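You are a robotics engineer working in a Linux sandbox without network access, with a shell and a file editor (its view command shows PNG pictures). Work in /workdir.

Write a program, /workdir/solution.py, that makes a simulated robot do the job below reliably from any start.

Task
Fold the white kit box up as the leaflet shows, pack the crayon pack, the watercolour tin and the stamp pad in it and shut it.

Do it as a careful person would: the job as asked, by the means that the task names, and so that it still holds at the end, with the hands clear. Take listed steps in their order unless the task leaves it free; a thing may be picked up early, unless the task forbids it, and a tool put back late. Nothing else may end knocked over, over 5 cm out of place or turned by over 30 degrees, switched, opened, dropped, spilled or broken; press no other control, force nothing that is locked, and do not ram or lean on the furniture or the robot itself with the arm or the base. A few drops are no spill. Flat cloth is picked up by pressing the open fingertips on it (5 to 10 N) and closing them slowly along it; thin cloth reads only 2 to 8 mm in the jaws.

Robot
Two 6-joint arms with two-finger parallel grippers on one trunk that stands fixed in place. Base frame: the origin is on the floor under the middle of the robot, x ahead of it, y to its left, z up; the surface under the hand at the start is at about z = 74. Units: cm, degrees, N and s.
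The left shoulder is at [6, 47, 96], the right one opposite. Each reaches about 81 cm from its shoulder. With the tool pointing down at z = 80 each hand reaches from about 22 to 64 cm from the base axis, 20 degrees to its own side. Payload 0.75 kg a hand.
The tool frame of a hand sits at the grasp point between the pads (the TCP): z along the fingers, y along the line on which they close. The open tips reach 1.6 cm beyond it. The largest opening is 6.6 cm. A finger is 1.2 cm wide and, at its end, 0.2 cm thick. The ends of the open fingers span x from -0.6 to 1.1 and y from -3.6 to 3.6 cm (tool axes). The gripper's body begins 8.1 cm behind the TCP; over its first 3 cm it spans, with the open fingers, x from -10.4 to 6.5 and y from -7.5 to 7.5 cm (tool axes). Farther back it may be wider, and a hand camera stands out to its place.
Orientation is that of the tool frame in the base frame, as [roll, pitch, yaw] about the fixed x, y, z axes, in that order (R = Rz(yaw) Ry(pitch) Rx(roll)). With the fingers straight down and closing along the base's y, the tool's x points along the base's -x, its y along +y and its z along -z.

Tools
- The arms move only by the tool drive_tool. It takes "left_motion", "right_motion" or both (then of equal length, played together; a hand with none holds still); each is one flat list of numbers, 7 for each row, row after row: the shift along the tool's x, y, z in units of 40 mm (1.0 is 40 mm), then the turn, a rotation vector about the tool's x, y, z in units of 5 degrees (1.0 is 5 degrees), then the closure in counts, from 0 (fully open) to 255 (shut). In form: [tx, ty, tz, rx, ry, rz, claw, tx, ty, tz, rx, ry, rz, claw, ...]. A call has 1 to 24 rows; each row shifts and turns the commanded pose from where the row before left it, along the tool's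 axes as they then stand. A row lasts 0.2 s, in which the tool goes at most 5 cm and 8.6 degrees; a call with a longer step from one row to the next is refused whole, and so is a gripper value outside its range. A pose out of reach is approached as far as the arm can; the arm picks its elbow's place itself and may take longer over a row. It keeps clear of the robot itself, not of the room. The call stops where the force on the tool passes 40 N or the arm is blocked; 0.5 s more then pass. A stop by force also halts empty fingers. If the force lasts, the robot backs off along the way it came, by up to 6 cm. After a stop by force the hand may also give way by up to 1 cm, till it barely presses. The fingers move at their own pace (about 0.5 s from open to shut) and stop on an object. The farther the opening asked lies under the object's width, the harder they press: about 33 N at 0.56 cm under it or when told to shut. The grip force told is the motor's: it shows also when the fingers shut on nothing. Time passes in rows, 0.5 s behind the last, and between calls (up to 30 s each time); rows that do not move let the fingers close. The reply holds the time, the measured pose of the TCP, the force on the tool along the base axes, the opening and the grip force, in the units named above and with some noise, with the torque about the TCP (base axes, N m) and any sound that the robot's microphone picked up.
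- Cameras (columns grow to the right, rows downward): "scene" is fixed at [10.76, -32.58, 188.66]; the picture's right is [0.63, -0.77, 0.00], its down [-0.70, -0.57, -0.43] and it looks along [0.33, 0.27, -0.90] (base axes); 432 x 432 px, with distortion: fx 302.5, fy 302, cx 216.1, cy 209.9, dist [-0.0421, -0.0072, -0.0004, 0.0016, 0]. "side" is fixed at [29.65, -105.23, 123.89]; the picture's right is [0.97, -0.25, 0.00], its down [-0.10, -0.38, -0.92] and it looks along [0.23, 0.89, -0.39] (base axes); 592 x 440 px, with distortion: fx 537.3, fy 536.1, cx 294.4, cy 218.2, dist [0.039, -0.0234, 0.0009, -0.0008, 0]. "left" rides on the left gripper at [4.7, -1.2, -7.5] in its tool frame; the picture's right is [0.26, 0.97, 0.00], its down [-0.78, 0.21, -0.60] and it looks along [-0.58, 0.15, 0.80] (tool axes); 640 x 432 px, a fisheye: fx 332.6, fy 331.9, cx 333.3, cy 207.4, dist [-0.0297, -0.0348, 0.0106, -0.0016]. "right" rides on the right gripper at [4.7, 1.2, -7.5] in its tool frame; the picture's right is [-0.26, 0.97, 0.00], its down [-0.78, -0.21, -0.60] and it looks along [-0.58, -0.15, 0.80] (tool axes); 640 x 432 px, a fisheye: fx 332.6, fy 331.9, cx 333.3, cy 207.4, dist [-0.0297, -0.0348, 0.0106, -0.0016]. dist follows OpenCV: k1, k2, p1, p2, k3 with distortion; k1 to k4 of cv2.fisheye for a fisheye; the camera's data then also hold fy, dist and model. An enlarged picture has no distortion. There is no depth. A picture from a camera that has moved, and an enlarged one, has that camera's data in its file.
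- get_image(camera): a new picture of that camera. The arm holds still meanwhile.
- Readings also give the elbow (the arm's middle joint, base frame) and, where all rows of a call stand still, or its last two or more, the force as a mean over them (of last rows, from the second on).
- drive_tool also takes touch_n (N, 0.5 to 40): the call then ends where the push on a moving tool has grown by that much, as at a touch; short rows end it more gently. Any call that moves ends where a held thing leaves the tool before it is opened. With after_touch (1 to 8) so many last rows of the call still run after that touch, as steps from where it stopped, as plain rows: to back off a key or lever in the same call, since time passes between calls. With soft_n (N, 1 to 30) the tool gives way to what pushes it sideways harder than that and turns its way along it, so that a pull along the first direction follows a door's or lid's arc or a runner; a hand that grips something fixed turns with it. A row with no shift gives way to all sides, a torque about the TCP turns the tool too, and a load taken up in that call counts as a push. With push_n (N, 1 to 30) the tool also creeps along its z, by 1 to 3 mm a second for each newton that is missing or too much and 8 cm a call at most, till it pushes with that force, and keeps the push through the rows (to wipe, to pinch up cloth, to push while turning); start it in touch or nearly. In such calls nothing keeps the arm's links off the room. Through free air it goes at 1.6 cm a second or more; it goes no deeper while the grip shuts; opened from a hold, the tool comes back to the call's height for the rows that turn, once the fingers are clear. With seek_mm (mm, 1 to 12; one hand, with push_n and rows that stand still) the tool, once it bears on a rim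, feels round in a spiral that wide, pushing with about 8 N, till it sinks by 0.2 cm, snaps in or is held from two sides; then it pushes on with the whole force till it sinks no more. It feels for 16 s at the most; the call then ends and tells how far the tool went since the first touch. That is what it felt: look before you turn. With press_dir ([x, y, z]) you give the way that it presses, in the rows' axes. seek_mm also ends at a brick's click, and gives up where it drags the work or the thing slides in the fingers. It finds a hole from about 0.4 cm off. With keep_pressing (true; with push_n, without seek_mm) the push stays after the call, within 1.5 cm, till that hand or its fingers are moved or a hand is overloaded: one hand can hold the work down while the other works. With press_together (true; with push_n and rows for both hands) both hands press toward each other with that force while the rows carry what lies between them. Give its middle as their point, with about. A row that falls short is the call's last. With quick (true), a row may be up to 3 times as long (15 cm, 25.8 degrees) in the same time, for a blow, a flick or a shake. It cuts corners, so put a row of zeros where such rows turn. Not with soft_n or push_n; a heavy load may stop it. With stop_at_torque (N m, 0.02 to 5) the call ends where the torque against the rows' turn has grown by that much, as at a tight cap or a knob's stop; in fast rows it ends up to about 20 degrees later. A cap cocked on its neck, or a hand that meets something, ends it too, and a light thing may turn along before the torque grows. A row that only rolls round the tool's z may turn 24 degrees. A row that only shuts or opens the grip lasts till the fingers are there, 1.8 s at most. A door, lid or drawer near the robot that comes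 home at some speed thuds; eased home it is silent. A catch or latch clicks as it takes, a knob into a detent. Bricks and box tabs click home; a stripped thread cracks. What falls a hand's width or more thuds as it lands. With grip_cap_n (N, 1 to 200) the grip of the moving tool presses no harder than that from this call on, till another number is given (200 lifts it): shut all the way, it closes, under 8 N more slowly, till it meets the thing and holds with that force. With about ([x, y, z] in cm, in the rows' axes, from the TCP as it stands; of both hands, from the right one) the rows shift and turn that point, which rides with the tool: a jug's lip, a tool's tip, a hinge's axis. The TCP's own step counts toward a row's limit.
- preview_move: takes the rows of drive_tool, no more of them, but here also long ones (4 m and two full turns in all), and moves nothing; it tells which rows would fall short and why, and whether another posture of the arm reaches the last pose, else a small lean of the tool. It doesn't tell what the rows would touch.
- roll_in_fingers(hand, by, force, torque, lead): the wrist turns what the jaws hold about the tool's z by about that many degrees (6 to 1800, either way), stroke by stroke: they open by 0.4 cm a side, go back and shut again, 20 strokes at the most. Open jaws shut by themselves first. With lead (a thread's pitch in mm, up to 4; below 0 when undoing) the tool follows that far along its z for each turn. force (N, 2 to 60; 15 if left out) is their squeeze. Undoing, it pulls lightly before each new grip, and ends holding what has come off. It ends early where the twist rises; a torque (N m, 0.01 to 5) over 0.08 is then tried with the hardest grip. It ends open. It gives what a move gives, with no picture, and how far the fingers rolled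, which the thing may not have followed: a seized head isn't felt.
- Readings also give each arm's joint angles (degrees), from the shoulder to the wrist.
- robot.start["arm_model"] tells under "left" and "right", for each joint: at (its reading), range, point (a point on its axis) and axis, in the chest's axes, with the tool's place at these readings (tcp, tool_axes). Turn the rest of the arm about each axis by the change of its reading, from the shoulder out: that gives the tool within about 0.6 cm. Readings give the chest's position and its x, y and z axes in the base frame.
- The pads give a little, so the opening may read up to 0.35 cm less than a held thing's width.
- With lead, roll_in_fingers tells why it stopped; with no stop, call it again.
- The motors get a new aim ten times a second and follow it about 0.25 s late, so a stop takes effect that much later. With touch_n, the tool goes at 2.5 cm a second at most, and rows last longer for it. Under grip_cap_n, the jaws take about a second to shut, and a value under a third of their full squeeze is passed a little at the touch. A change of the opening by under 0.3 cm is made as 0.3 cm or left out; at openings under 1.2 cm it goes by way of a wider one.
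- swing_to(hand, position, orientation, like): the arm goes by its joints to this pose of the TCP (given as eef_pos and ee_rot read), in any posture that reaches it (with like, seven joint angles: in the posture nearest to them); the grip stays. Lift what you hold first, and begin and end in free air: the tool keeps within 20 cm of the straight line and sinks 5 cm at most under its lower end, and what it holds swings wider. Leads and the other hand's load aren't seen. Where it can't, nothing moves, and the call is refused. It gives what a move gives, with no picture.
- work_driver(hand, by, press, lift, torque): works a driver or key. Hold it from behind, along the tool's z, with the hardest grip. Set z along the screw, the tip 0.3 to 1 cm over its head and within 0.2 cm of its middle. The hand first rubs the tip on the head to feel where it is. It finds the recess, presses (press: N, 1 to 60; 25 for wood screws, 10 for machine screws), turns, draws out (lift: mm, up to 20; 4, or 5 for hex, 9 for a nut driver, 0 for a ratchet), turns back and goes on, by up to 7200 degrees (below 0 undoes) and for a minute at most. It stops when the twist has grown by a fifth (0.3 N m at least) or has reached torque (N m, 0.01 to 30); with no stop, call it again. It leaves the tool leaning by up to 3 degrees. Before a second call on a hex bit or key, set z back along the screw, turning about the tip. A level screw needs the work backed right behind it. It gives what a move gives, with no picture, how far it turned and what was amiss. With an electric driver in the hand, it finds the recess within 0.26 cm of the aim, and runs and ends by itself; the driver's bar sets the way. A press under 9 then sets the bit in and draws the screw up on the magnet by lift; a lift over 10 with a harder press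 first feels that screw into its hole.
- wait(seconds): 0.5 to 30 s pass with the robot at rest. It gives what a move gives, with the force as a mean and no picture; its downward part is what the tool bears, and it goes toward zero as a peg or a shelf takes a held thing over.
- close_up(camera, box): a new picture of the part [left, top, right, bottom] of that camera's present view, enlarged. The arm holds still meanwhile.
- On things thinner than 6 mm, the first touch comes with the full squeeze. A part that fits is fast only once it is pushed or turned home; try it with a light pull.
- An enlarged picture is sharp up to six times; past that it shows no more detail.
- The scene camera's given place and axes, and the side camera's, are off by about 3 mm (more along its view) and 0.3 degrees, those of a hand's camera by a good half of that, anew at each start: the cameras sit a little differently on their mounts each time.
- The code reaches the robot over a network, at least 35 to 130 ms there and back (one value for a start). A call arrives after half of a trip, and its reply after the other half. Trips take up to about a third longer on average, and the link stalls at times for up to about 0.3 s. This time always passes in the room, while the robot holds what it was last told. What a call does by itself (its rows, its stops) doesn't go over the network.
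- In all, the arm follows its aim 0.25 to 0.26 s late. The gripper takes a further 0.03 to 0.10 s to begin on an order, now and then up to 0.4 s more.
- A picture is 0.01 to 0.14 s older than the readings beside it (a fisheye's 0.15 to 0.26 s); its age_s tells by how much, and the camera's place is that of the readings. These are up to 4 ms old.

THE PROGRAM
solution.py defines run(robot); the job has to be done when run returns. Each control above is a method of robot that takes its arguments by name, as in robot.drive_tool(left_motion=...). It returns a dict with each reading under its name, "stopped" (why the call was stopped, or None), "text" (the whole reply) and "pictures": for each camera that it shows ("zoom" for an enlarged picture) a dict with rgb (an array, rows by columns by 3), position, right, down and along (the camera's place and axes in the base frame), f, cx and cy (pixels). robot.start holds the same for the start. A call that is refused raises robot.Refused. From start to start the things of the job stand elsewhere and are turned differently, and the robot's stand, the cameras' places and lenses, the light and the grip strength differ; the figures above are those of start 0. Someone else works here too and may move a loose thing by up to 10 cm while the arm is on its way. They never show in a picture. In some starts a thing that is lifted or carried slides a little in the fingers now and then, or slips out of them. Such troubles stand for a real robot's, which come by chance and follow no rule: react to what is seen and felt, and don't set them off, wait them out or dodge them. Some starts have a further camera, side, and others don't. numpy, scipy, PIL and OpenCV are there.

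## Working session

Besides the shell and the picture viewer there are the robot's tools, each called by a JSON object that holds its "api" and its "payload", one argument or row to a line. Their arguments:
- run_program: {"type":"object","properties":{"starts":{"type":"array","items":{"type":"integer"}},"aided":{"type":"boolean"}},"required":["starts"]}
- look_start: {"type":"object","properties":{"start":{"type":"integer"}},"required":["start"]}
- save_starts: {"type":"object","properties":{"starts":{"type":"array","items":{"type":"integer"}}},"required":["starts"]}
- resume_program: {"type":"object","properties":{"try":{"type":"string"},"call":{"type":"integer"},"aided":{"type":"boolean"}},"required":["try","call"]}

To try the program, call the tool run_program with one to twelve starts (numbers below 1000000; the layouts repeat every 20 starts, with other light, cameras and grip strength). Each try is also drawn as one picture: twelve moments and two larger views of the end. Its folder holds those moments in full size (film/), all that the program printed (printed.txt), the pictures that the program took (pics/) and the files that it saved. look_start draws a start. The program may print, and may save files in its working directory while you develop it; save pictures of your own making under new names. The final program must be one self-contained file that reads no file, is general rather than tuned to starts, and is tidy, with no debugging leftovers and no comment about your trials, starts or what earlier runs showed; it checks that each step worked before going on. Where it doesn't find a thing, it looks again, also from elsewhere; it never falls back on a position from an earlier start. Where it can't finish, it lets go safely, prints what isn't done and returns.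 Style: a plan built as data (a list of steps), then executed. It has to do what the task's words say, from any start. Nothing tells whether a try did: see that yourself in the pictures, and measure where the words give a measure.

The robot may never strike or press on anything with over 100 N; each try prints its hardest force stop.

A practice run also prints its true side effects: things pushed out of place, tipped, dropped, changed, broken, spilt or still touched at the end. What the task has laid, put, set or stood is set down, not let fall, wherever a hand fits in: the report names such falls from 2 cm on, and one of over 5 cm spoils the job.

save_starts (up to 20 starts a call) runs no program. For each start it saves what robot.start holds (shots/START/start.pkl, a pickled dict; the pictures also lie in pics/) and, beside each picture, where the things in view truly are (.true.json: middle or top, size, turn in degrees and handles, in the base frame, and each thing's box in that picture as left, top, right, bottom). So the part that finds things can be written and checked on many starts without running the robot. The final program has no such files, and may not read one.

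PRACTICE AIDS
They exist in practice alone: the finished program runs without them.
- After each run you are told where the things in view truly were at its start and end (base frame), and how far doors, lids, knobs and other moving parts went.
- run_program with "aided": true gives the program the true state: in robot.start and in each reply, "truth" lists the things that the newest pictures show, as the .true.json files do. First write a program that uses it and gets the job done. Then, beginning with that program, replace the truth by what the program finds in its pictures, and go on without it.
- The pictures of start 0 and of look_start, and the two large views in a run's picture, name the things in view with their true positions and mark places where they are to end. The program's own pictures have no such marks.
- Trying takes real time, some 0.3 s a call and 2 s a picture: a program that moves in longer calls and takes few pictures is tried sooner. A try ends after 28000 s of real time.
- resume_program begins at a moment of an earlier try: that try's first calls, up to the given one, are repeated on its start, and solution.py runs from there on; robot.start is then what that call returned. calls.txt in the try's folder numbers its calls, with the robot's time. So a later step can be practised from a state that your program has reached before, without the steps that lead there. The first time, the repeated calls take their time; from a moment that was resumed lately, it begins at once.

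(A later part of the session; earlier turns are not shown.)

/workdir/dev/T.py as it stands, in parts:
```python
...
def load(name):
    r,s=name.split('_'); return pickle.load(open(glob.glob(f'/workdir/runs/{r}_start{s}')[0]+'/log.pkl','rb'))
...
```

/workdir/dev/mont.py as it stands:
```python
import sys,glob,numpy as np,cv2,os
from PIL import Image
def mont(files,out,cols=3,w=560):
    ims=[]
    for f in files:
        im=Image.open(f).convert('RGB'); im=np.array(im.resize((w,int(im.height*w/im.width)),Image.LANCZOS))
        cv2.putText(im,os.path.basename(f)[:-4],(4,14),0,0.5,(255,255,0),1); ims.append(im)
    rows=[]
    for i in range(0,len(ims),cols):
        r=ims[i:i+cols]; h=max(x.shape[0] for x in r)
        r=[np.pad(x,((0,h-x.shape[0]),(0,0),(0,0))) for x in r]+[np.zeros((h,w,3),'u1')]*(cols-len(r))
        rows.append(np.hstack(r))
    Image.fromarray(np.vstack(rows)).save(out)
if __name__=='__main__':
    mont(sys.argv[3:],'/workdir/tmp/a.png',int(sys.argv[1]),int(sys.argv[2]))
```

{"api": "run_program", "payload": {
  "starts": [50,51,52,53,54,55,56,57,58,59],
  "aided": false
}}

```text
start 50: the program ran to its end; ended at 1197 s after 915 calls; force stops 0; side effects: none; picture: runs/104_start50/film.png
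truly, at the start (base frame, cm): white kit box middle [44.8, -3.3, 74.1], turned 151.0 degrees; crayon pack middle [32.3, 32.9, 75.4], turned -85.0 degrees; white kit box inside top [44.8, -3.4, 74.3], turned 151.0 degrees; watercolour tin middle [41.5, 33.2, 75.4], turned -90.0 degrees; stamp pad middle [50.7, 33.6, 75.5], turned -84.0 degrees; white kit box right side middle [34.3, 2.6, 74.1], turned to 0.0 degrees (shut 90.0, open 0.0); white kit box right back ear middle [29.1, -6.8, 74.1], turned to 0.0 degrees (shut 90.0, open 0.0); goods board middle [41.5, 33.2, 74.3], turned -88.0 degrees; white kit box right front ear middle [39.6, 12.0, 74.1], turned to -0.0 degrees (shut 90.0, open 0.0); white kit box back wall middle [39.6, -12.8, 74.1], turned to -0.0 degrees (shut 90.0, open 0.0); white kit box right lid wing middle [24.8, -16.7, 74.1], turned to 0.0 degrees (shut 90.0, open 0.0); white kit box front wall middle [50.1, 6.2, 74.1], turned to -0.0 degrees (shut 90.0, open 0.0); white kit box lid middle [34.5, -21.7, 74.1], turned to 0.0 degrees (shut 90.0, open 0.0); white kit box wall top middle [51.6, 8.8, 74.1], turned to -0.0 degrees (shut 90.0, open 0.0); white kit box inner wall middle [53.0, 11.3, 74.1], turned to -0.0 degrees (shut 90.0, open 0.0); white kit box left side middle [55.4, -9.2, 74.1], turned to 0.0 degrees (shut 90.0, open 0.0)
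truly, at the end (base frame, cm): white kit box middle [38.2, 2.7, 74.1], turned -177.0 degrees; crayon pack middle [34.5, 2.5, 75.1], turned -87.0 degrees; white kit box inside top [38.2, 2.5, 74.3], turned -177.0 degrees; watercolour tin middle [41.5, 2.8, 75.1], turned -87.0 degrees; stamp pad middle [37.8, 2.7, 76.9], turned -87.0 degrees; goods board middle [41.5, 33.2, 74.3], turned -88.0 degrees; white kit box wall top middle [37.7, 10.5, 79.5], turned to 79.2 degrees (shut 90.0, open 0.0); white kit box right front ear middle [31.3, 10.2, 76.8], turned to 89.6 degrees (shut 90.0, open 0.0); white kit box front wall middle [37.7, 10.9, 76.8], turned to 89.6 degrees (shut 90.0, open 0.0); white kit box inner wall middle [37.8, 10.2, 77.0], turned to 99.9 degrees (shut 90.0, open 0.0); white kit box lid flap middle [37.8, 9.7, 76.6], turned to 85.2 degrees (shut 90.0, open 0.0); white kit box left front ear middle [44.2, 10.9, 76.8], turned to 89.6 degrees (shut 90.0, open 0.0); white kit box lid middle [38.2, 2.0, 79.1], turned to 94.6 degrees (shut 90.0, open 0.0); white kit box right side middle [28.8, 2.2, 76.8], turned to 90.3 degrees (shut 90.0, open 0.0); white kit box right lid wing middle [29.7, 1.8, 77.1], turned to 101.5 degrees (shut 90.0, open 0.0); white kit box left lid wing middle [46.8, 2.7, 77.1], turned to 101.0 degrees (shut 90.0, open 0.0)
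truly, parts that move: white kit box right side turns from 90 (shut) to 0 (open) degrees: 0 at the start, -0.3 to 136.2 on the way, 90.3 at the end; white kit box right back ear turns from 90 (shut) to 0 (open) degrees: 0 at the start, -2.4 to 158.3 on the way, 89.5 at the end; white kit box right front ear turns from 90 (shut) to 0 (open) degrees: -0 at the start, -2.3 to 148.2 on the way, 89.6 at the end; white kit box back wall turns from 90 (shut) to 0 (open) degrees: -0 at the start, -1.2 to 89.8 on the way, 87.8 at the end; white kit box right lid wing turns from 90 (shut) to 0 (open) degrees: 0 at the start, 0 to 172 on the way, 101.5 at the end; white kit box front wall turns from 90 (shut) to 0 (open) degrees: -0 at the start, -2 to 90.6 on the way, 89.6 at the end; white kit box lid turns from 90 (shut) to 0 (open) degrees: 0 at the start, -3 to 94.6 on the way, 94.6 at the end; white kit box wall top turns from 90 (shut) to 0 (open) degrees: -0 at the start, -3.9 to 81 on the way, 79.2 at the end
crease the inner wall as a handle: the blank does not follow the fingers
roll the inner wall over: the jaws do not get down over the inner wall
The box is folded, packed and shut.

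start 51: the program ran to its end; ended at 1001 s after 731 calls; force stops 0; side effects: none; picture: runs/104_start51/film.png
truly, at the start (base frame, cm): white kit box middle [38.8, -0.7, 74.1], turned -179.0 degrees; crayon pack middle [33.9, 36.8, 75.4], turned -106.0 degrees; white kit box inside top [38.8, -0.9, 74.3], turned -179.0 degrees; watercolour tin middle [42.6, 33.8, 75.4], turned -111.0 degrees; stamp pad middle [51.3, 30.9, 75.5], turned -105.0 degrees; white kit box right side middle [26.8, -0.9, 74.1], turned to -0.0 degrees (shut 90.0, open 0.0); white kit box right back ear middle [27.0, -11.7, 74.1], turned to 0.0 degrees (shut 90.0, open 0.0); goods board middle [42.6, 33.8, 74.3], turned -109.0 degrees; white kit box right front ear middle [26.6, 9.8, 74.1], turned to -0.0 degrees (shut 90.0, open 0.0); white kit box back wall middle [39.0, -11.5, 74.1], turned to -0.0 degrees (shut 90.0, open 0.0); white kit box front wall middle [38.6, 10.1, 74.1], turned to -0.0 degrees (shut 90.0, open 0.0); white kit box wall top middle [38.6, 13.1, 74.1], turned to -0.0 degrees (shut 90.0, open 0.0); white kit box right lid wing middle [28.2, -22.4, 74.1], turned to 0.0 degrees (shut 90.0, open 0.0); white kit box lid middle [39.2, -21.8, 74.1], turned to -0.0 degrees (shut 90.0, open 0.0); white kit box inner wall middle [38.5, 16.0, 74.1], turned to -0.0 degrees (shut 90.0, open 0.0); white kit box left side middle [50.9, -0.5, 74.1], turned to 0.0 degrees (shut 90.0, open 0.0)
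truly, at the end (base frame, cm): white kit box middle [38.9, 2.4, 74.1], turned -178.0 degrees; crayon pack middle [35.2, 2.8, 75.1], turned -89.0 degrees; white kit box inside top [38.9, 2.2, 74.3], turned -178.0 degrees; watercolour tin middle [42.3, 2.7, 75.1], turned -89.0 degrees; stamp pad middle [38.9, 2.5, 76.9], turned -85.0 degrees; goods board middle [42.6, 33.8, 74.3], turned -109.0 degrees; white kit box wall top middle [38.6, 10.2, 79.5], turned to 79.6 degrees (shut 90.0, open 0.0); white kit box right front ear middle [32.2, 10.0, 76.8], turned to 89.6 degrees (shut 90.0, open 0.0); white kit box front wall middle [38.6, 10.5, 76.8], turned to 89.6 degrees (shut 90.0, open 0.0); white kit box inner wall middle [38.7, 9.8, 77.0], turned to 99.5 degrees (shut 90.0, open 0.0); white kit box lid flap middle [38.7, 9.4, 76.6], turned to 85.5 degrees (shut 90.0, open 0.0); white kit box left front ear middle [45.1, 10.4, 76.8], turned to 89.6 degrees (shut 90.0, open 0.0); white kit box right side middle [29.5, 2.1, 76.8], turned to 89.8 degrees (shut 90.0, open 0.0); white kit box lid middle [38.9, 1.7, 79.1], turned to 94.4 degrees (shut 90.0, open 0.0); white kit box right lid wing middle [30.3, 1.7, 77.1], turned to 99.5 degrees (shut 90.0, open 0.0); white kit box left lid wing middle [47.5, 2.2, 77.1], turned to 100.6 degrees (shut 90.0, open 0.0)
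truly, parts that move: white kit box right side turns from 90 (shut) to 0 (open) degrees: -0 at the start, -0 to 135.2 on the way, 89.8 at the end; white kit box right back ear turns from 90 (shut) to 0 (open) degrees: 0 at the start, -1.3 to 157.2 on the way, 92.4 at the end; white kit box right front ear turns from 90 (shut) to 0 (open) degrees: -0 at the start, -1.3 to 147.5 on the way, 89.6 at the end; white kit box back wall turns from 90 (shut) to 0 (open) degrees: -0 at the start, -1.4 to 90.6 on the way, 88.1 at the end; white kit box front wall turns from 90 (shut) to 0 (open) degrees: -0 at the start, -1.3 to 90.5 on the way, 89.6 at the end; white kit box wall top turns from 90 (shut) to 0 (open) degrees: -0 at the start, -2.6 to 80.8 on the way, 79.6 at the end; white kit box right lid wing turns from 90 (shut) to 0 (open) degrees: 0 at the start, 0 to 172 on the way, 99.5 at the end; white kit box lid turns from 90 (shut) to 0 (open) degrees: -0 at the start, -3.1 to 94.4 on the way, 94.4 at the end
The box is folded, packed and shut.

start 52: the program ran to its end; ended at 965 s after 738 calls; force stops 0; side effects: none; picture: runs/104_start52/film.png
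truly, at the start (base frame, cm): white kit box middle [37.9, -1.3, 74.1], turned 174.0 degrees; crayon pack middle [34.8, 30.7, 75.4], turned -74.0 degrees; white kit box inside top [37.9, -1.5, 74.3], turned 174.0 degrees; watercolour tin middle [43.7, 32.9, 75.4], turned -79.0 degrees; stamp pad middle [52.7, 35.0, 75.5], turned -73.0 degrees; white kit box right side middle [25.9, 0.0, 74.1], turned to -0.0 degrees (shut 90.0, open 0.0); white kit box right back ear middle [24.8, -10.7, 74.1], turned to 0.0 degrees (shut 90.0, open 0.0); white kit box back wall middle [36.8, -12.1, 74.1], turned to -0.0 degrees (shut 90.0, open 0.0); white kit box right front ear middle [27.1, 10.6, 74.1], turned to -0.0 degrees (shut 90.0, open 0.0); white kit box front wall middle [39.0, 9.4, 74.1], turned to -0.0 degrees (shut 90.0, open 0.0); white kit box right lid wing middle [24.7, -21.5, 74.1], turned to 0.0 degrees (shut 90.0, open 0.0); goods board middle [43.7, 32.9, 74.3], turned -77.0 degrees; white kit box wall top middle [39.4, 12.4, 74.1], turned to -0.0 degrees (shut 90.0, open 0.0); white kit box lid middle [35.7, -22.3, 74.1], turned to -0.0 degrees (shut 90.0, open 0.0); white kit box left side middle [49.9, -2.6, 74.1], turned to 0.0 degrees (shut 90.0, open 0.0); white kit box inner wall middle [39.7, 15.3, 74.1], turned to -0.0 degrees (shut 90.0, open 0.0)
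truly, at the end (base frame, cm): white kit box middle [38.9, 3.2, 74.1], turned -178.0 degrees; crayon pack middle [35.1, 3.3, 75.1], turned -88.0 degrees; white kit box inside top [38.9, 3.0, 74.3], turned -178.0 degrees; watercolour tin middle [42.3, 3.3, 75.1], turned -88.0 degrees; stamp pad middle [38.6, 3.1, 76.9], turned -86.0 degrees; white kit box wall top middle [38.6, 11.0, 79.5], turned to 78.7 degrees (shut 90.0, open 0.0); goods board middle [43.7, 32.9, 74.3], turned -77.0 degrees; white kit box right front ear middle [32.1, 10.8, 76.8], turned to 89.6 degrees (shut 90.0, open 0.0); white kit box front wall middle [38.6, 11.4, 76.8], turned to 89.6 degrees (shut 90.0, open 0.0); white kit box inner wall middle [38.6, 10.7, 77.0], turned to 100.4 degrees (shut 90.0, open 0.0); white kit box lid flap middle [38.6, 10.2, 76.6], turned to 85.6 degrees (shut 90.0, open 0.0); white kit box left front ear middle [45.0, 11.3, 76.8], turned to 89.6 degrees (shut 90.0, open 0.0); white kit box lid middle [38.9, 2.5, 79.1], turned to 94.2 degrees (shut 90.0, open 0.0); white kit box right side middle [29.5, 2.9, 76.8], turned to 89.8 degrees (shut 90.0, open 0.0); white kit box right lid wing middle [30.3, 2.5, 77.1], turned to 101.5 degrees (shut 90.0, open 0.0); white kit box left lid wing middle [47.5, 3.1, 77.1], turned to 99.3 degrees (shut 90.0, open 0.0)
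truly, parts that move: white kit box right side turns from 90 (shut) to 0 (open) degrees: -0 at the start, -0 to 136.1 on the way, 89.8 at the end; white kit box right back ear turns from 90 (shut) to 0 (open) degrees: 0 at the start, -2.3 to 156 on the way, 92.7 at the end; white kit box back wall turns from 90 (shut) to 0 (open) degrees: -0 at the start, -1.2 to 89.5 on the way, 88 at the end; white kit box right front ear turns from 90 (shut) to 0 (open) degrees: -0 at the start, -2.2 to 146.6 on the way, 89.6 at the end; white kit box front wall turns from 90 (shut) to 0 (open) degrees: -0 at the start, -1 to 90.6 on the way, 89.6 at the end; white kit box right lid wing turns from 90 (shut) to 0 (open) degrees: 0 at the start, 0 to 172 on the way, 101.5 at the end; white kit box wall top turns from 90 (shut) to 0 (open) degrees: -0 at the start, -2.2 to 80.4 on the way, 78.7 at the end; white kit box lid turns from 90 (shut) to 0 (open) degrees: -0 at the start, -3 to 94.2 on the way, 94.2 at the end
The box is folded, packed and shut.

start 53: the program ran to its end; ended at 1067 s after 810 calls; force stops 0; side effects: none; picture: runs/104_start53/film.png
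truly, at the start (base frame, cm): white kit box middle [39.9, -0.3, 74.1], turned -152.0 degrees; crayon pack middle [37.3, 30.4, 75.4], turned -79.0 degrees; white kit box inside top [40.0, -0.5, 74.3], turned -152.0 degrees; watercolour tin middle [46.4, 31.6, 75.4], turned -84.0 degrees; stamp pad middle [55.5, 32.9, 75.5], turned -78.0 degrees; white kit box right side middle [29.2, -5.9, 74.1], turned to 0.0 degrees (shut 90.0, open 0.0); white kit box right front ear middle [24.2, 3.6, 74.1], turned to -0.0 degrees (shut 90.0, open 0.0); white kit box front wall middle [34.8, 9.3, 74.1], turned to -0.0 degrees (shut 90.0, open 0.0); white kit box wall top middle [33.4, 11.9, 74.1], turned to -0.0 degrees (shut 90.0, open 0.0); white kit box right back ear middle [34.3, -15.4, 74.1], turned to 0.0 degrees (shut 90.0, open 0.0); white kit box inner wall middle [32.1, 14.5, 74.1], turned to -0.0 degrees (shut 90.0, open 0.0); white kit box back wall middle [45.0, -9.9, 74.1], turned to -0.0 degrees (shut 90.0, open 0.0); goods board middle [46.4, 31.6, 74.3], turned -82.0 degrees; white kit box left side middle [50.6, 5.3, 74.1], turned to 0.0 degrees (shut 90.0, open 0.0); white kit box left front ear middle [45.5, 14.8, 74.1], turned to -0.0 degrees (shut 90.0, open 0.0); white kit box right lid wing middle [40.2, -24.4, 74.1], turned to 0.0 degrees (shut 90.0, open 0.0)
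truly, at the end (base frame, cm): white kit box middle [38.5, 2.4, 74.1], turned -176.0 degrees; crayon pack middle [35.1, 2.6, 75.1], turned -86.0 degrees; white kit box inside top [38.5, 2.3, 74.3], turned -176.0 degrees; watercolour tin middle [42.1, 2.8, 75.1], turned -86.0 degrees; stamp pad middle [38.2, 2.1, 76.9], turned -85.0 degrees; white kit box wall top middle [38.0, 10.3, 79.5], turned to 79.4 degrees (shut 90.0, open 0.0); goods board middle [46.4, 31.6, 74.3], turned -82.0 degrees; white kit box right front ear middle [31.6, 9.9, 76.8], turned to 89.6 degrees (shut 90.0, open 0.0); white kit box front wall middle [38.0, 10.6, 76.8], turned to 89.6 degrees (shut 90.0, open 0.0); white kit box inner wall middle [38.1, 9.9, 77.0], turned to 99.7 degrees (shut 90.0, open 0.0); white kit box lid flap middle [38.1, 9.5, 76.6], turned to 85.1 degrees (shut 90.0, open 0.0); white kit box left front ear middle [44.5, 10.7, 76.8], turned to 89.6 degrees (shut 90.0, open 0.0); white kit box lid middle [38.6, 1.7, 79.1], turned to 94.7 degrees (shut 90.0, open 0.0); white kit box right side middle [29.2, 1.9, 76.8], turned to 90.2 degrees (shut 90.0, open 0.0); white kit box right lid wing middle [30.0, 1.5, 77.1], turned to 101.4 degrees (shut 90.0, open 0.0); white kit box left lid wing middle [47.1, 2.5, 77.1], turned to 101.4 degrees (shut 90.0, open 0.0)
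truly, parts that move: white kit box right side turns from 90 (shut) to 0 (open) degrees: 0 at the start, 0 to 136.2 on the way, 90.2 at the end; white kit box right front ear turns from 90 (shut) to 0 (open) degrees: -0 at the start, -2.4 to 146.4 on the way, 89.6 at the end; white kit box front wall turns from 90 (shut) to 0 (open) degrees: -0 at the start, -0.7 to 90.9 on the way, 89.6 at the end; white kit box wall top turns from 90 (shut) to 0 (open) degrees: -0 at the start, -3 to 81 on the way, 79.4 at the end; white kit box right back ear turns from 90 (shut) to 0 (open) degrees: 0 at the start, -2.5 to 157.9 on the way, 89.5 at the end; white kit box inner wall turns from 90 (shut) to 0 (open) degrees: -0 at the start, -0 to 128.5 on the way, 99.7 at the end; white kit box back wall turns from 90 (shut) to 0 (open) degrees: -0 at the start, -1.3 to 88.1 on the way, 87.8 at the end; white kit box left side turns from 90 (shut) to 0 (open) degrees: 0 at the start, 0 to 136.6 on the way, 90 at the end
pack the stamp pad: the stamp pad has moved
The box is folded, packed and shut.

start 54: the program ran to its end; ended at 944 s after 739 calls; force stops 0; side effects: none; picture: runs/104_start54/film.png
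truly, at the start (base frame, cm): white kit box middle [44.5, 0.6, 74.1], turned 174.0 degrees; crayon pack middle [33.6, 31.3, 75.4], turned -85.0 degrees; white kit box inside top [44.5, 0.4, 74.3], turned 174.0 degrees; watercolour tin middle [42.8, 31.6, 75.4], turned -90.0 degrees; stamp pad middle [52.0, 32.0, 75.5], turned -84.0 degrees; goods board middle [42.8, 31.6, 74.3], turned -88.0 degrees; white kit box right side middle [32.5, 1.9, 74.1], turned to 0.0 degrees (shut 90.0, open 0.0); white kit box right back ear middle [31.3, -8.8, 74.1], turned to 0.0 degrees (shut 90.0, open 0.0); white kit box inner wall middle [46.3, 17.2, 74.1], turned to -0.0 degrees (shut 90.0, open 0.0); white kit box right front ear middle [33.7, 12.6, 74.1], turned to -0.0 degrees (shut 90.0, open 0.0); white kit box back wall middle [43.3, -10.2, 74.1], turned to -0.0 degrees (shut 90.0, open 0.0); white kit box wall top middle [46.0, 14.3, 74.1], turned to -0.0 degrees (shut 90.0, open 0.0); white kit box right lid wing middle [31.2, -19.6, 74.1], turned to 0.0 degrees (shut 90.0, open 0.0); white kit box front wall middle [45.7, 11.3, 74.1], turned to -0.0 degrees (shut 90.0, open 0.0); white kit box lid middle [42.2, -20.4, 74.1], turned to -0.0 degrees (shut 90.0, open 0.0); white kit box left side middle [56.5, -0.8, 74.1], turned to 0.0 degrees (shut 90.0, open 0.0)
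truly, at the end (base frame, cm): white kit box middle [38.5, 2.3, 74.1], turned -177.0 degrees; crayon pack middle [35.3, 2.4, 75.1], turned -86.0 degrees; white kit box inside top [38.5, 2.1, 74.3], turned -177.0 degrees; watercolour tin middle [42.1, 2.4, 75.1], turned -87.0 degrees; stamp pad middle [38.4, 2.2, 76.9], turned -86.0 degrees; goods board middle [42.8, 31.6, 74.3], turned -88.0 degrees; white kit box wall top middle [38.1, 10.1, 79.5], turned to 79.1 degrees (shut 90.0, open 0.0); white kit box right front ear middle [31.6, 9.8, 76.8], turned to 89.6 degrees (shut 90.0, open 0.0); white kit box front wall middle [38.1, 10.4, 76.8], turned to 89.6 degrees (shut 90.0, open 0.0); white kit box inner wall middle [38.1, 9.7, 77.0], turned to 100.0 degrees (shut 90.0, open 0.0); white kit box lid flap middle [38.1, 9.3, 76.7], turned to 85.8 degrees (shut 90.0, open 0.0); white kit box left front ear middle [44.6, 10.4, 76.8], turned to 89.6 degrees (shut 90.0, open 0.0); white kit box lid middle [38.5, 1.6, 79.2], turned to 94.0 degrees (shut 90.0, open 0.0); white kit box right side middle [29.1, 1.8, 76.8], turned to 89.7 degrees (shut 90.0, open 0.0); white kit box right lid wing middle [29.9, 1.4, 77.2], turned to 99.9 degrees (shut 90.0, open 0.0); white kit box left lid wing middle [47.1, 2.3, 77.2], turned to 99.2 degrees (shut 90.0, open 0.0)
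truly, parts that move: white kit box right side turns from 90 (shut) to 0 (open) degrees: 0 at the start, 0 to 136.5 on the way, 89.7 at the end; white kit box right back ear turns from 90 (shut) to 0 (open) degrees: 0 at the start, -2.8 to 158.1 on the way, 89.9 at the end; white kit box inner wall turns from 90 (shut) to 0 (open) degrees: -0 at the start, -0 to 126.2 on the way, 100 at the end; white kit box right front ear turns from 90 (shut) to 0 (open) degrees: -0 at the start, -2.7 to 146.4 on the way, 89.6 at the end; white kit box back wall turns from 90 (shut) to 0 (open) degrees: -0 at the start, -1.3 to 90.5 on the way, 87.8 at the end; white kit box wall top turns from 90 (shut) to 0 (open) degrees: -0 at the start, -2.4 to 80.9 on the way, 79.1 at the end; white kit box right lid wing turns from 90 (shut) to 0 (open) degrees: 0 at the start, 0 to 172 on the way, 99.9 at the end; white kit box front wall turns from 90 (shut) to 0 (open) degrees: -0 at the start, -1.4 to 90.6 on the way, 89.6 at the end
The box is folded, packed and shut.

start 55: the program ran to its end; ended at 1058 s after 797 calls; force stops 0; side effects: none; picture: runs/104_start55/film.png
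truly, at the start (base frame, cm): white kit box middle [39.2, -3.2, 74.1], turned -154.0 degrees; crayon pack middle [36.4, 36.6, 75.4], turned -92.0 degrees; white kit box inside top [39.2, -3.3, 74.3], turned -154.0 degrees; watercolour tin middle [45.6, 35.8, 75.4], turned -97.0 degrees; stamp pad middle [54.8, 35.0, 75.5], turned -91.0 degrees; white kit box right front ear middle [23.6, 1.3, 74.1], turned to -0.0 degrees (shut 90.0, open 0.0); white kit box right side middle [28.3, -8.4, 74.1], turned to 0.0 degrees (shut 90.0, open 0.0); white kit box front wall middle [34.5, 6.6, 74.1], turned to -0.0 degrees (shut 90.0, open 0.0); white kit box wall top middle [33.2, 9.2, 74.1], turned to -0.0 degrees (shut 90.0, open 0.0); white kit box inner wall middle [31.9, 11.9, 74.1], turned to -0.0 degrees (shut 90.0, open 0.0); goods board middle [45.6, 35.8, 74.3], turned -95.0 degrees; white kit box right back ear middle [33.0, -18.1, 74.1], turned to 0.0 degrees (shut 90.0, open 0.0); white kit box back wall middle [43.9, -12.9, 74.1], turned to -0.0 degrees (shut 90.0, open 0.0); white kit box left front ear middle [45.3, 11.7, 74.1], turned to -0.0 degrees (shut 90.0, open 0.0); white kit box left side middle [50.0, 2.1, 74.1], turned to 0.0 degrees (shut 90.0, open 0.0); white kit box left back ear middle [54.7, -7.6, 74.1], turned to 0.0 degrees (shut 90.0, open 0.0)
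truly, at the end (base frame, cm): white kit box middle [39.1, 2.6, 74.1], turned -178.0 degrees; crayon pack middle [35.7, 2.8, 75.1], turned -88.0 degrees; white kit box inside top [39.1, 2.4, 74.3], turned -178.0 degrees; watercolour tin middle [42.3, 2.8, 75.1], turned -88.0 degrees; stamp pad middle [38.9, 2.5, 76.9], turned -86.0 degrees; white kit box wall top middle [38.8, 10.5, 79.5], turned to 79.4 degrees (shut 90.0, open 0.0); white kit box right front ear middle [32.3, 10.2, 76.8], turned to 89.6 degrees (shut 90.0, open 0.0); white kit box front wall middle [38.8, 10.8, 76.8], turned to 89.6 degrees (shut 90.0, open 0.0); goods board middle [45.6, 35.8, 74.3], turned -95.0 degrees; white kit box inner wall middle [38.8, 10.1, 77.0], turned to 99.7 degrees (shut 90.0, open 0.0); white kit box lid flap middle [38.8, 9.6, 76.7], turned to 85.5 degrees (shut 90.0, open 0.0); white kit box left front ear middle [45.3, 10.7, 76.8], turned to 89.6 degrees (shut 90.0, open 0.0); white kit box right side middle [29.7, 2.3, 76.8], turned to 89.7 degrees (shut 90.0, open 0.0); white kit box right lid wing middle [30.5, 1.9, 77.1], turned to 101.2 degrees (shut 90.0, open 0.0); white kit box lid middle [39.1, 1.9, 79.2], turned to 94.3 degrees (shut 90.0, open 0.0); white kit box left lid wing middle [47.6, 2.5, 77.1], turned to 101.5 degrees (shut 90.0, open 0.0)
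truly, parts that move: white kit box right front ear turns from 90 (shut) to 0 (open) degrees: -0 at the start, -2.2 to 147 on the way, 89.6 at the end; white kit box right side turns from 90 (shut) to 0 (open) degrees: 0 at the start, -1.3 to 136.1 on the way, 89.7 at the end; white kit box front wall turns from 90 (shut) to 0 (open) degrees: -0 at the start, -3.4 to 90.6 on the way, 89.6 at the end; white kit box wall top turns from 90 (shut) to 0 (open) degrees: -0 at the start, -2.4 to 81.2 on the way, 79.4 at the end; white kit box inner wall turns from 90 (shut) to 0 (open) degrees: -0 at the start, -0 to 127.6 on the way, 99.7 at the end; white kit box right back ear turns from 90 (shut) to 0 (open) degrees: 0 at the start, -2.2 to 158.1 on the way, 90.7 at the end; white kit box back wall turns from 90 (shut) to 0 (open) degrees: -0 at the start, -1.8 to 90.5 on the way, 87.9 at the end; white kit box left front ear turns from 90 (shut) to 0 (open) degrees: -0 at the start, -3.3 to 148 on the way, 89.6 at the end
pack the stamp pad: the stamp pad has moved
pack the stamp pad: the hand does not hold the stamp pad
The box is folded, packed and shut.

start 56: the program ran to its end; ended at 1002 s after 766 calls; force stops 0; side effects: none; picture: runs/104_start56/film.png
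truly, at the start (base frame, cm): white kit box middle [43.1, -2.4, 74.1], turned 159.0 degrees; crayon pack middle [35.7, 37.0, 75.4], turned -110.0 degrees; white kit box inside top [43.0, -2.6, 74.3], turned 159.0 degrees; watercolour tin middle [44.1, 33.4, 75.4], turned -115.0 degrees; stamp pad middle [52.6, 29.7, 75.5], turned -109.0 degrees; white kit box right side middle [31.8, 1.8, 74.1], turned to 0.0 degrees (shut 90.0, open 0.0); white kit box right back ear middle [28.0, -8.2, 74.1], turned to 0.0 degrees (shut 90.0, open 0.0); goods board middle [44.1, 33.4, 74.3], turned -113.0 degrees; white kit box back wall middle [39.3, -12.5, 74.1], turned to -0.0 degrees (shut 90.0, open 0.0); white kit box right front ear middle [35.6, 11.9, 74.1], turned to -0.0 degrees (shut 90.0, open 0.0); white kit box right lid wing middle [25.2, -18.6, 74.1], turned to 0.0 degrees (shut 90.0, open 0.0); white kit box front wall middle [46.9, 7.7, 74.1], turned to -0.0 degrees (shut 90.0, open 0.0); white kit box lid middle [35.6, -22.2, 74.1], turned to 0.0 degrees (shut 90.0, open 0.0); white kit box wall top middle [48.0, 10.5, 74.1], turned to -0.0 degrees (shut 90.0, open 0.0); white kit box inner wall middle [49.0, 13.3, 74.1], turned to -0.0 degrees (shut 90.0, open 0.0); white kit box left side middle [54.4, -6.7, 74.1], turned to 0.0 degrees (shut 90.0, open 0.0)
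truly, at the end (base frame, cm): white kit box middle [39.2, 2.3, 74.1], turned -178.0 degrees; crayon pack middle [35.5, 2.3, 75.1], turned -88.0 degrees; white kit box inside top [39.2, 2.1, 74.3], turned -178.0 degrees; watercolour tin middle [42.1, 2.5, 75.1], turned -87.0 degrees; stamp pad middle [39.1, 2.3, 76.9], turned -87.0 degrees; goods board middle [44.1, 33.4, 74.3], turned -113.0 degrees; white kit box wall top middle [38.9, 10.1, 79.5], turned to 80.9 degrees (shut 90.0, open 0.0); white kit box right front ear middle [32.4, 9.9, 76.8], turned to 89.6 degrees (shut 90.0, open 0.0); white kit box front wall middle [38.9, 10.4, 76.8], turned to 89.5 degrees (shut 90.0, open 0.0); white kit box inner wall middle [38.9, 9.7, 76.9], turned to 98.3 degrees (shut 90.0, open 0.0); white kit box lid flap middle [38.9, 9.3, 76.6], turned to 85.3 degrees (shut 90.0, open 0.0); white kit box left front ear middle [45.4, 10.4, 76.8], turned to 89.6 degrees (shut 90.0, open 0.0); white kit box right side middle [29.8, 1.9, 76.8], turned to 89.7 degrees (shut 90.0, open 0.0); white kit box lid middle [39.2, 1.6, 79.1], turned to 94.5 degrees (shut 90.0, open 0.0); white kit box right lid wing middle [30.6, 1.5, 77.1], turned to 99.5 degrees (shut 90.0, open 0.0); white kit box left lid wing middle [47.9, 2.2, 77.1], turned to 98.5 degrees (shut 90.0, open 0.0)
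truly, parts that move: white kit box right side turns from 90 (shut) to 0 (open) degrees: 0 at the start, 0 to 134.5 on the way, 89.7 at the end; white kit box right back ear turns from 90 (shut) to 0 (open) degrees: 0 at the start, -0.5 to 157.6 on the way, 89.8 at the end; white kit box back wall turns from 90 (shut) to 0 (open) degrees: -0 at the start, -1.6 to 88.4 on the way, 87.8 at the end; white kit box right front ear turns from 90 (shut) to 0 (open) degrees: -0 at the start, -1.4 to 146.9 on the way, 89.6 at the end; white kit box right lid wing turns from 90 (shut) to 0 (open) degrees: 0 at the start, 0 to 172 on the way, 99.5 at the end; white kit box front wall turns from 90 (shut) to 0 (open) degrees: -0 at the start, -2.9 to 90.6 on the way, 89.5 at the end; white kit box lid turns from 90 (shut) to 0 (open) degrees: 0 at the start, -3 to 94.5 on the way, 94.5 at the end; white kit box wall top turns from 90 (shut) to 0 (open) degrees: -0 at the start, -2.4 to 82.1 on the way, 80.9 at the end
The box is folded, packed and shut.

start 57: the program ran to its end; ended at 975 s after 767 calls; force stops 0; side effects: none; picture: runs/104_start57/film.png
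truly, at the start (base frame, cm): white kit box middle [42.6, -4.6, 74.1], turned -177.0 degrees; crayon pack middle [35.1, 31.1, 75.4], turned -72.0 degrees; white kit box inside top [42.6, -4.8, 74.3], turned -177.0 degrees; watercolour tin middle [44.0, 33.5, 75.4], turned -77.0 degrees; stamp pad middle [52.8, 35.9, 75.5], turned -71.0 degrees; white kit box right side middle [30.6, -5.2, 74.1], turned to 0.0 degrees (shut 90.0, open 0.0); white kit box right front ear middle [30.1, 5.5, 74.1], turned to -0.0 degrees (shut 90.0, open 0.0); white kit box right back ear middle [31.1, -15.9, 74.1], turned to 0.0 degrees (shut 90.0, open 0.0); white kit box front wall middle [42.1, 6.2, 74.1], turned to -0.0 degrees (shut 90.0, open 0.0); white kit box wall top middle [42.0, 9.2, 74.1], turned to -0.0 degrees (shut 90.0, open 0.0); white kit box inner wall middle [41.8, 12.1, 74.1], turned to -0.0 degrees (shut 90.0, open 0.0); white kit box back wall middle [43.1, -15.4, 74.1], turned to -0.0 degrees (shut 90.0, open 0.0); goods board middle [44.0, 33.5, 74.3], turned -75.0 degrees; white kit box right lid wing middle [32.7, -26.6, 74.1], turned to 0.0 degrees (shut 90.0, open 0.0); white kit box left side middle [54.7, -4.1, 74.1], turned to 0.0 degrees (shut 90.0, open 0.0); white kit box left front ear middle [54.2, 6.7, 74.1], turned to -0.0 degrees (shut 90.0, open 0.0)
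truly, at the end (base frame, cm): white kit box middle [38.8, 2.4, 74.1], turned -179.0 degrees; crayon pack middle [35.1, 2.5, 75.1], turned -89.0 degrees; white kit box inside top [38.8, 2.3, 74.3], turned -179.0 degrees; watercolour tin middle [42.2, 2.5, 75.1], turned -88.0 degrees; stamp pad middle [38.6, 2.2, 76.9], turned -90.0 degrees; white kit box wall top middle [38.6, 10.3, 79.5], turned to 80.0 degrees (shut 90.0, open 0.0); goods board middle [44.0, 33.5, 74.3], turned -75.0 degrees; white kit box right front ear middle [32.1, 10.1, 76.8], turned to 89.6 degrees (shut 90.0, open 0.0); white kit box front wall middle [38.6, 10.6, 76.8], turned to 89.6 degrees (shut 90.0, open 0.0); white kit box inner wall middle [38.6, 9.9, 77.0], turned to 99.1 degrees (shut 90.0, open 0.0); white kit box lid flap middle [38.6, 9.5, 76.6], turned to 85.2 degrees (shut 90.0, open 0.0); white kit box left front ear middle [45.1, 10.5, 76.8], turned to 89.6 degrees (shut 90.0, open 0.0); white kit box right side middle [29.4, 2.2, 76.8], turned to 90.1 degrees (shut 90.0, open 0.0); white kit box lid middle [38.8, 1.7, 79.1], turned to 94.6 degrees (shut 90.0, open 0.0); white kit box right lid wing middle [30.2, 1.8, 77.1], turned to 101.0 degrees (shut 90.0, open 0.0); white kit box left lid wing middle [47.4, 2.2, 77.1], turned to 100.0 degrees (shut 90.0, open 0.0)
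truly, parts that move: white kit box right side turns from 90 (shut) to 0 (open) degrees: 0 at the start, 0 to 135.8 on the way, 90.1 at the end; white kit box right front ear turns from 90 (shut) to 0 (open) degrees: -0 at the start, -2.5 to 144.9 on the way, 89.6 at the end; white kit box right back ear turns from 90 (shut) to 0 (open) degrees: 0 at the start, -2 to 158.1 on the way, 89.5 at the end; white kit box front wall turns from 90 (shut) to 0 (open) degrees: -0 at the start, -1.6 to 90.9 on the way, 89.6 at the end; white kit box wall top turns from 90 (shut) to 0 (open) degrees: -0 at the start, -2.3 to 81.8 on the way, 80 at the end; white kit box inner wall turns from 90 (shut) to 0 (open) degrees: -0 at the start, -0 to 127.7 on the way, 99.1 at the end; white kit box back wall turns from 90 (shut) to 0 (open) degrees: -0 at the start, -1.3 to 89 on the way, 87.8 at the end; white kit box right lid wing turns from 90 (shut) to 0 (open) degrees: 0 at the start, 0 to 172 on the way, 101 at the end
The box is folded, packed and shut.

start 58: the program ran to its end; ended at 990 s after 717 calls; force stops 0; side effects: none; picture: runs/104_start58/film.png
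truly, at the start (base frame, cm): white kit box middle [40.2, 1.8, 74.1], turned -173.0 degrees; crayon pack middle [35.3, 32.7, 75.4], turned -89.0 degrees; white kit box inside top [40.2, 1.6, 74.3], turned -173.0 degrees; watercolour tin middle [44.5, 32.4, 75.4], turned -94.0 degrees; stamp pad middle [53.7, 32.0, 75.5], turned -88.0 degrees; goods board middle [44.5, 32.4, 74.3], turned -92.0 degrees; white kit box inner wall middle [38.3, 18.4, 74.1], turned to -0.0 degrees (shut 90.0, open 0.0); white kit box right side middle [28.2, 0.4, 74.1], turned to 0.0 degrees (shut 90.0, open 0.0); white kit box wall top middle [38.6, 15.5, 74.1], turned to -0.0 degrees (shut 90.0, open 0.0); white kit box right back ear middle [29.5, -10.3, 74.1], turned to 0.0 degrees (shut 90.0, open 0.0); white kit box front wall middle [39.0, 12.6, 74.1], turned to -0.0 degrees (shut 90.0, open 0.0); white kit box right front ear middle [27.0, 11.1, 74.1], turned to -0.0 degrees (shut 90.0, open 0.0); white kit box back wall middle [41.5, -9.0, 74.1], turned to -0.0 degrees (shut 90.0, open 0.0); white kit box left front ear middle [51.0, 13.9, 74.1], turned to -0.0 degrees (shut 90.0, open 0.0); white kit box right lid wing middle [31.8, -20.8, 74.1], turned to 0.0 degrees (shut 90.0, open 0.0); white kit box lid middle [42.6, -19.2, 74.1], turned to -0.0 degrees (shut 90.0, open 0.0)
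truly, at the end (base frame, cm): white kit box middle [38.7, 2.4, 74.1], turned -178.0 degrees; crayon pack middle [35.2, 2.7, 75.1], turned -88.0 degrees; white kit box inside top [38.7, 2.3, 74.3], turned -178.0 degrees; watercolour tin middle [42.4, 2.8, 75.1], turned -87.0 degrees; stamp pad middle [38.3, 2.6, 76.9], turned -87.0 degrees; white kit box wall top middle [38.4, 10.3, 79.5], turned to 79.9 degrees (shut 90.0, open 0.0); goods board middle [44.5, 32.4, 74.3], turned -92.0 degrees; white kit box right front ear middle [32.0, 10.0, 76.8], turned to 89.6 degrees (shut 90.0, open 0.0); white kit box front wall middle [38.4, 10.6, 76.8], turned to 89.6 degrees (shut 90.0, open 0.0); white kit box inner wall middle [38.5, 9.9, 77.0], turned to 99.2 degrees (shut 90.0, open 0.0); white kit box lid flap middle [38.5, 9.5, 76.6], turned to 85.2 degrees (shut 90.0, open 0.0); white kit box left front ear middle [44.9, 10.5, 76.8], turned to 89.6 degrees (shut 90.0, open 0.0); white kit box lid middle [38.8, 1.7, 79.1], turned to 94.6 degrees (shut 90.0, open 0.0); white kit box right side middle [29.4, 2.1, 76.8], turned to 90.8 degrees (shut 90.0, open 0.0); white kit box right lid wing middle [30.2, 1.7, 77.1], turned to 101.6 degrees (shut 90.0, open 0.0); white kit box left lid wing middle [47.3, 2.3, 77.1], turned to 101.4 degrees (shut 90.0, open 0.0)
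truly, parts that move: white kit box inner wall turns from 90 (shut) to 0 (open) degrees: -0 at the start, -0 to 126.9 on the way, 99.2 at the end; white kit box right side turns from 90 (shut) to 0 (open) degrees: 0 at the start, 0 to 137.8 on the way, 90.8 at the end; white kit box wall top turns from 90 (shut) to 0 (open) degrees: -0 at the start, -2.5 to 81.3 on the way, 79.9 at the end; white kit box right back ear turns from 90 (shut) to 0 (open) degrees: 0 at the start, -4.7 to 158.2 on the way, 89.5 at the end; white kit box front wall turns from 90 (shut) to 0 (open) degrees: -0 at the start, -1.2 to 90.5 on the way, 89.6 at the end; white kit box right front ear turns from 90 (shut) to 0 (open) degrees: -0 at the start, -4.6 to 146.5 on the way, 89.6 at the end; white kit box back wall turns from 90 (shut) to 0 (open) degrees: -0 at the start, -1.3 to 89.5 on the way, 87.8 at the end; white kit box left front ear turns from 90 (shut) to 0 (open) degrees: -0 at the start, -2.7 to 148.8 on the way, 89.6 at the end
The box is folded, packed and shut.

start 59: the program ran to its end; ended at 1006 s after 795 calls; force stops 0; side effects: none; picture: runs/104_start59/film.png
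truly, at the start (base frame, cm): white kit box middle [49.6, -1.4, 74.1], turned 175.0 degrees; crayon pack middle [34.5, 33.2, 75.4], turned -91.0 degrees; white kit box inside top [49.6, -1.6, 74.3], turned 175.0 degrees; watercolour tin middle [43.7, 32.5, 75.4], turned -96.0 degrees; stamp pad middle [52.9, 31.7, 75.5], turned -90.0 degrees; white kit box right side middle [37.6, -0.3, 74.1], turned to -0.0 degrees (shut 90.0, open 0.0); white kit box right back ear middle [36.6, -11.0, 74.1], turned to 0.0 degrees (shut 90.0, open 0.0); white kit box right front ear middle [38.6, 10.4, 74.1], turned to -0.0 degrees (shut 90.0, open 0.0); white kit box back wall middle [48.6, -12.2, 74.1], turned to 0.0 degrees (shut 90.0, open 0.0); white kit box right lid wing middle [36.6, -21.7, 74.1], turned to 0.0 degrees (shut 90.0, open 0.0); white kit box front wall middle [50.6, 9.4, 74.1], turned to -0.0 degrees (shut 90.0, open 0.0); white kit box wall top middle [50.9, 12.3, 74.1], turned to -0.0 degrees (shut 90.0, open 0.0); goods board middle [43.7, 32.5, 74.3], turned -94.0 degrees; white kit box lid middle [47.6, -22.4, 74.1], turned to -0.0 degrees (shut 90.0, open 0.0); white kit box inner wall middle [51.2, 15.3, 74.1], turned to -0.0 degrees (shut 90.0, open 0.0); white kit box left side middle [61.6, -2.6, 74.1], turned to -0.0 degrees (shut 90.0, open 0.0)
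truly, at the end (base frame, cm): white kit box middle [38.4, 2.8, 74.1], turned -178.0 degrees; crayon pack middle [35.1, 2.8, 75.1], turned -88.0 degrees; white kit box inside top [38.4, 2.6, 74.3], turned -178.0 degrees; watercolour tin middle [41.5, 2.9, 75.1], turned -88.0 degrees; stamp pad middle [38.3, 2.9, 76.9], turned -87.0 degrees; white kit box wall top middle [38.1, 10.6, 79.5], turned to 79.1 degrees (shut 90.0, open 0.0); goods board middle [43.7, 32.5, 74.3], turned -94.0 degrees; white kit box right front ear middle [31.6, 10.3, 76.8], turned to 89.6 degrees (shut 90.0, open 0.0); white kit box front wall middle [38.1, 10.9, 76.8], turned to 89.6 degrees (shut 90.0, open 0.0); white kit box inner wall middle [38.1, 10.2, 77.0], turned to 100.0 degrees (shut 90.0, open 0.0); white kit box lid flap middle [38.1, 9.8, 76.6], turned to 85.7 degrees (shut 90.0, open 0.0); white kit box left front ear middle [44.5, 10.9, 76.8], turned to 89.6 degrees (shut 90.0, open 0.0); white kit box lid middle [38.4, 2.1, 79.1], turned to 94.2 degrees (shut 90.0, open 0.0); white kit box right side middle [29.0, 2.4, 76.8], turned to 89.7 degrees (shut 90.0, open 0.0); white kit box right lid wing middle [29.9, 2.0, 77.1], turned to 101.8 degrees (shut 90.0, open 0.0); white kit box left lid wing middle [47.0, 2.7, 77.1], turned to 100.1 degrees (shut 90.0, open 0.0)
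truly, parts that move: white kit box right side turns from 90 (shut) to 0 (open) degrees: -0 at the start, -0 to 136.2 on the way, 89.7 at the end; white kit box right back ear turns from 90 (shut) to 0 (open) degrees: 0 at the start, -2.5 to 157 on the way, 91.7 at the end; white kit box right front ear turns from 90 (shut) to 0 (open) degrees: -0 at the start, -2.4 to 147.3 on the way, 89.6 at the end; white kit box back wall turns from 90 (shut) to 0 (open) degrees: 0 at the start, -1.5 to 90.5 on the way, 88.3 at the end; white kit box right lid wing turns from 90 (shut) to 0 (open) degrees: 0 at the start, 0 to 172 on the way, 101.8 at the end; white kit box front wall turns from 90 (shut) to 0 (open) degrees: -0 at the start, -1.7 to 90.6 on the way, 89.6 at the end; white kit box wall top turns from 90 (shut) to 0 (open) degrees: -0 at the start, -2.5 to 80.9 on the way, 79.1 at the end; white kit box lid turns from 90 (shut) to 0 (open) degrees: -0 at the start, -3 to 94.2 on the way, 94.2 at the end
The box is folded, packed and shut.
```

```bash
cd /workdir
python3 - <<'E'
import glob,json,os,numpy as np
num=lambda f:int(os.path.basename(f).split('_')[0])
for s in (53,55):
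    fs=sorted(glob.glob(f'/workdir/runs/104_start{s}/pics/*_left.json'),key=num)
    print(s,[(num(f),np.round(json.load(open(f))['position']).astype(int).tolist()) for f in fs if 690<num(f)<815])
print(sorted([os.path.basename(f)[:-4] for f in glob.glob('/workdir/runs/104_start50/pics/*.png') if num(f)<125],key=lambda n:int(n.split('_')[0])))
E
```

```text
53 [(693, [33, 15, 91]), (696, [33, 15, 91]), (702, [26, 35, 101]), (706, [45, 44, 90]), (710, [44, 38, 86]), (721, [40, 9, 90]), (732, [40, 14, 91]), (735, [40, 14, 91]), (741, [26, 35, 101]), (745, [45, 41, 89]), (749, [51, 45, 89]), (754, [52, 39, 86]), (757, [52, 39, 86]), (766, [26, 35, 101]), (772, [26, 35, 101]), (776, [47, 43, 90]), (780, [47, 36, 86]), (791, [36, 8, 90]), (802, [36, 14, 93]), (805, [36, 14, 93]), (810, [32, 15, 95])]
55 [(695, [41, 16, 91]), (698, [41, 16, 91]), (704, [26, 35, 101]), (708, [55, 49, 90]), (713, [54, 42, 86]), (716, [54, 42, 86]), (725, [26, 35, 102]), (731, [26, 35, 101]), (735, [49, 48, 90]), (739, [49, 41, 86]), (754, [26, 35, 101]), (760, [26, 35, 101]), (764, [47, 48, 90]), (768, [48, 41, 86]), (777, [38, 10, 90]), (788, [37, 15, 93]), (791, [37, 15, 93]), (796, [34, 16, 96])]
['000_scene', '000_left', '000_right', '000_side', '003_zoom', '004_zoom', '005_left', '007_right', '010_zoom', '011_zoom', '012_left', '019_zoom', '020_zoom', '021_right', '028_zoom', '029_zoom', '031_zoom', '032_zoom', '036_zoom', '037_zoom', '038_left', '045_zoom', '046_zoom', '048_zoom', '049_zoom', '053_zoom', '054_zoom', '055_left', '062_zoom', '063_zoom', '065_zoom', '066_zoom', '070_zoom', '071_zoom', '072_left', '079_zoom', '080_zoom', '082_zoom', '083_zoom', '085_zoom', '086_zoom', '090_zoom', '091_zoom', '092_left', '099_zoom', '100_zoom', '114_zoom', '115_zoom', '116_left', '117_right',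 '120_zoom', '121_zoom', '122_left']
```

View /workdir/runs/104_start55/film.png

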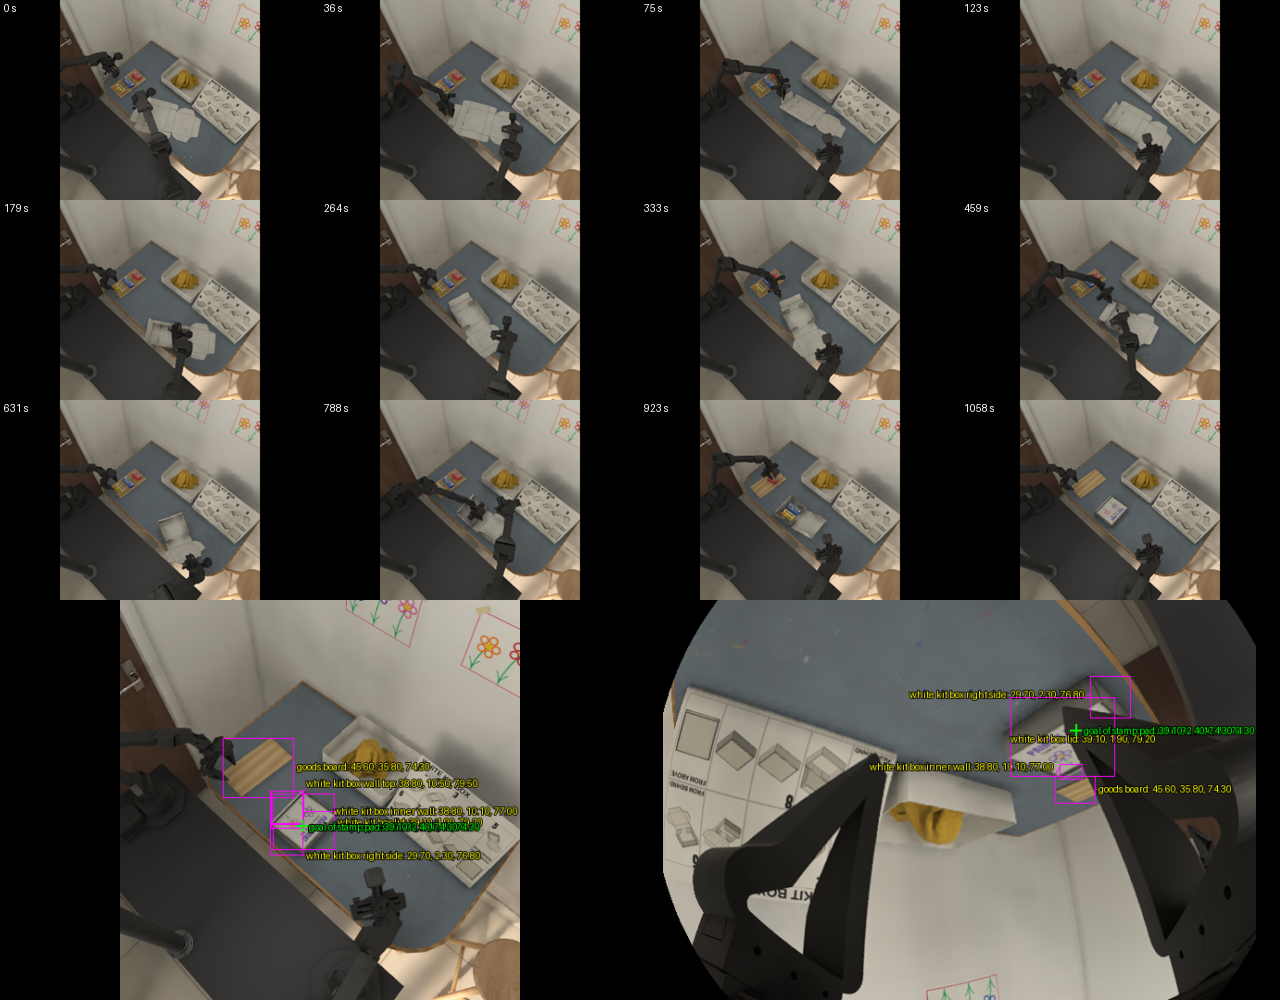

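```bash
cd /workdir; p=runs/104_start50/pics; q=runs/104_start55/pics; python3 dev/mont.py 4 420 $p/028_zoom.png $p/045_zoom.png $p/062_zoom.png $p/099_zoom.png $q/735_left.png $q/739_left.png $q/764_left.png $q/768_left.png; awk '$1>=684 && $1<=706' runs/104_start55/calls.txt | tr '\n' ';'
```

```text
684 915.1 s drive_tool;685 915.2 s close_up;686 915.4 s close_up;687 915.5 s get_image;688 916.4 s drive_tool;689 918.0 s drive_tool;690 920.1 s drive_tool;691 922.7 s drive_tool;692 925.5 s drive_tool;693 926.4 s drive_tool;694 927.6 s drive_tool;695 931.6 s drive_tool;696 932.5 s swing_to;697 933.4 s swing_to;698 934.2 s swing_to;699 934.3 s close_up;700 934.5 s close_up;701 934.6 s get_image;702 934.8 s get_image;703 935.8 s swing_to;704 936.6 s swing_to;705 936.7 s close_up;706 937.0 s close_up;
```

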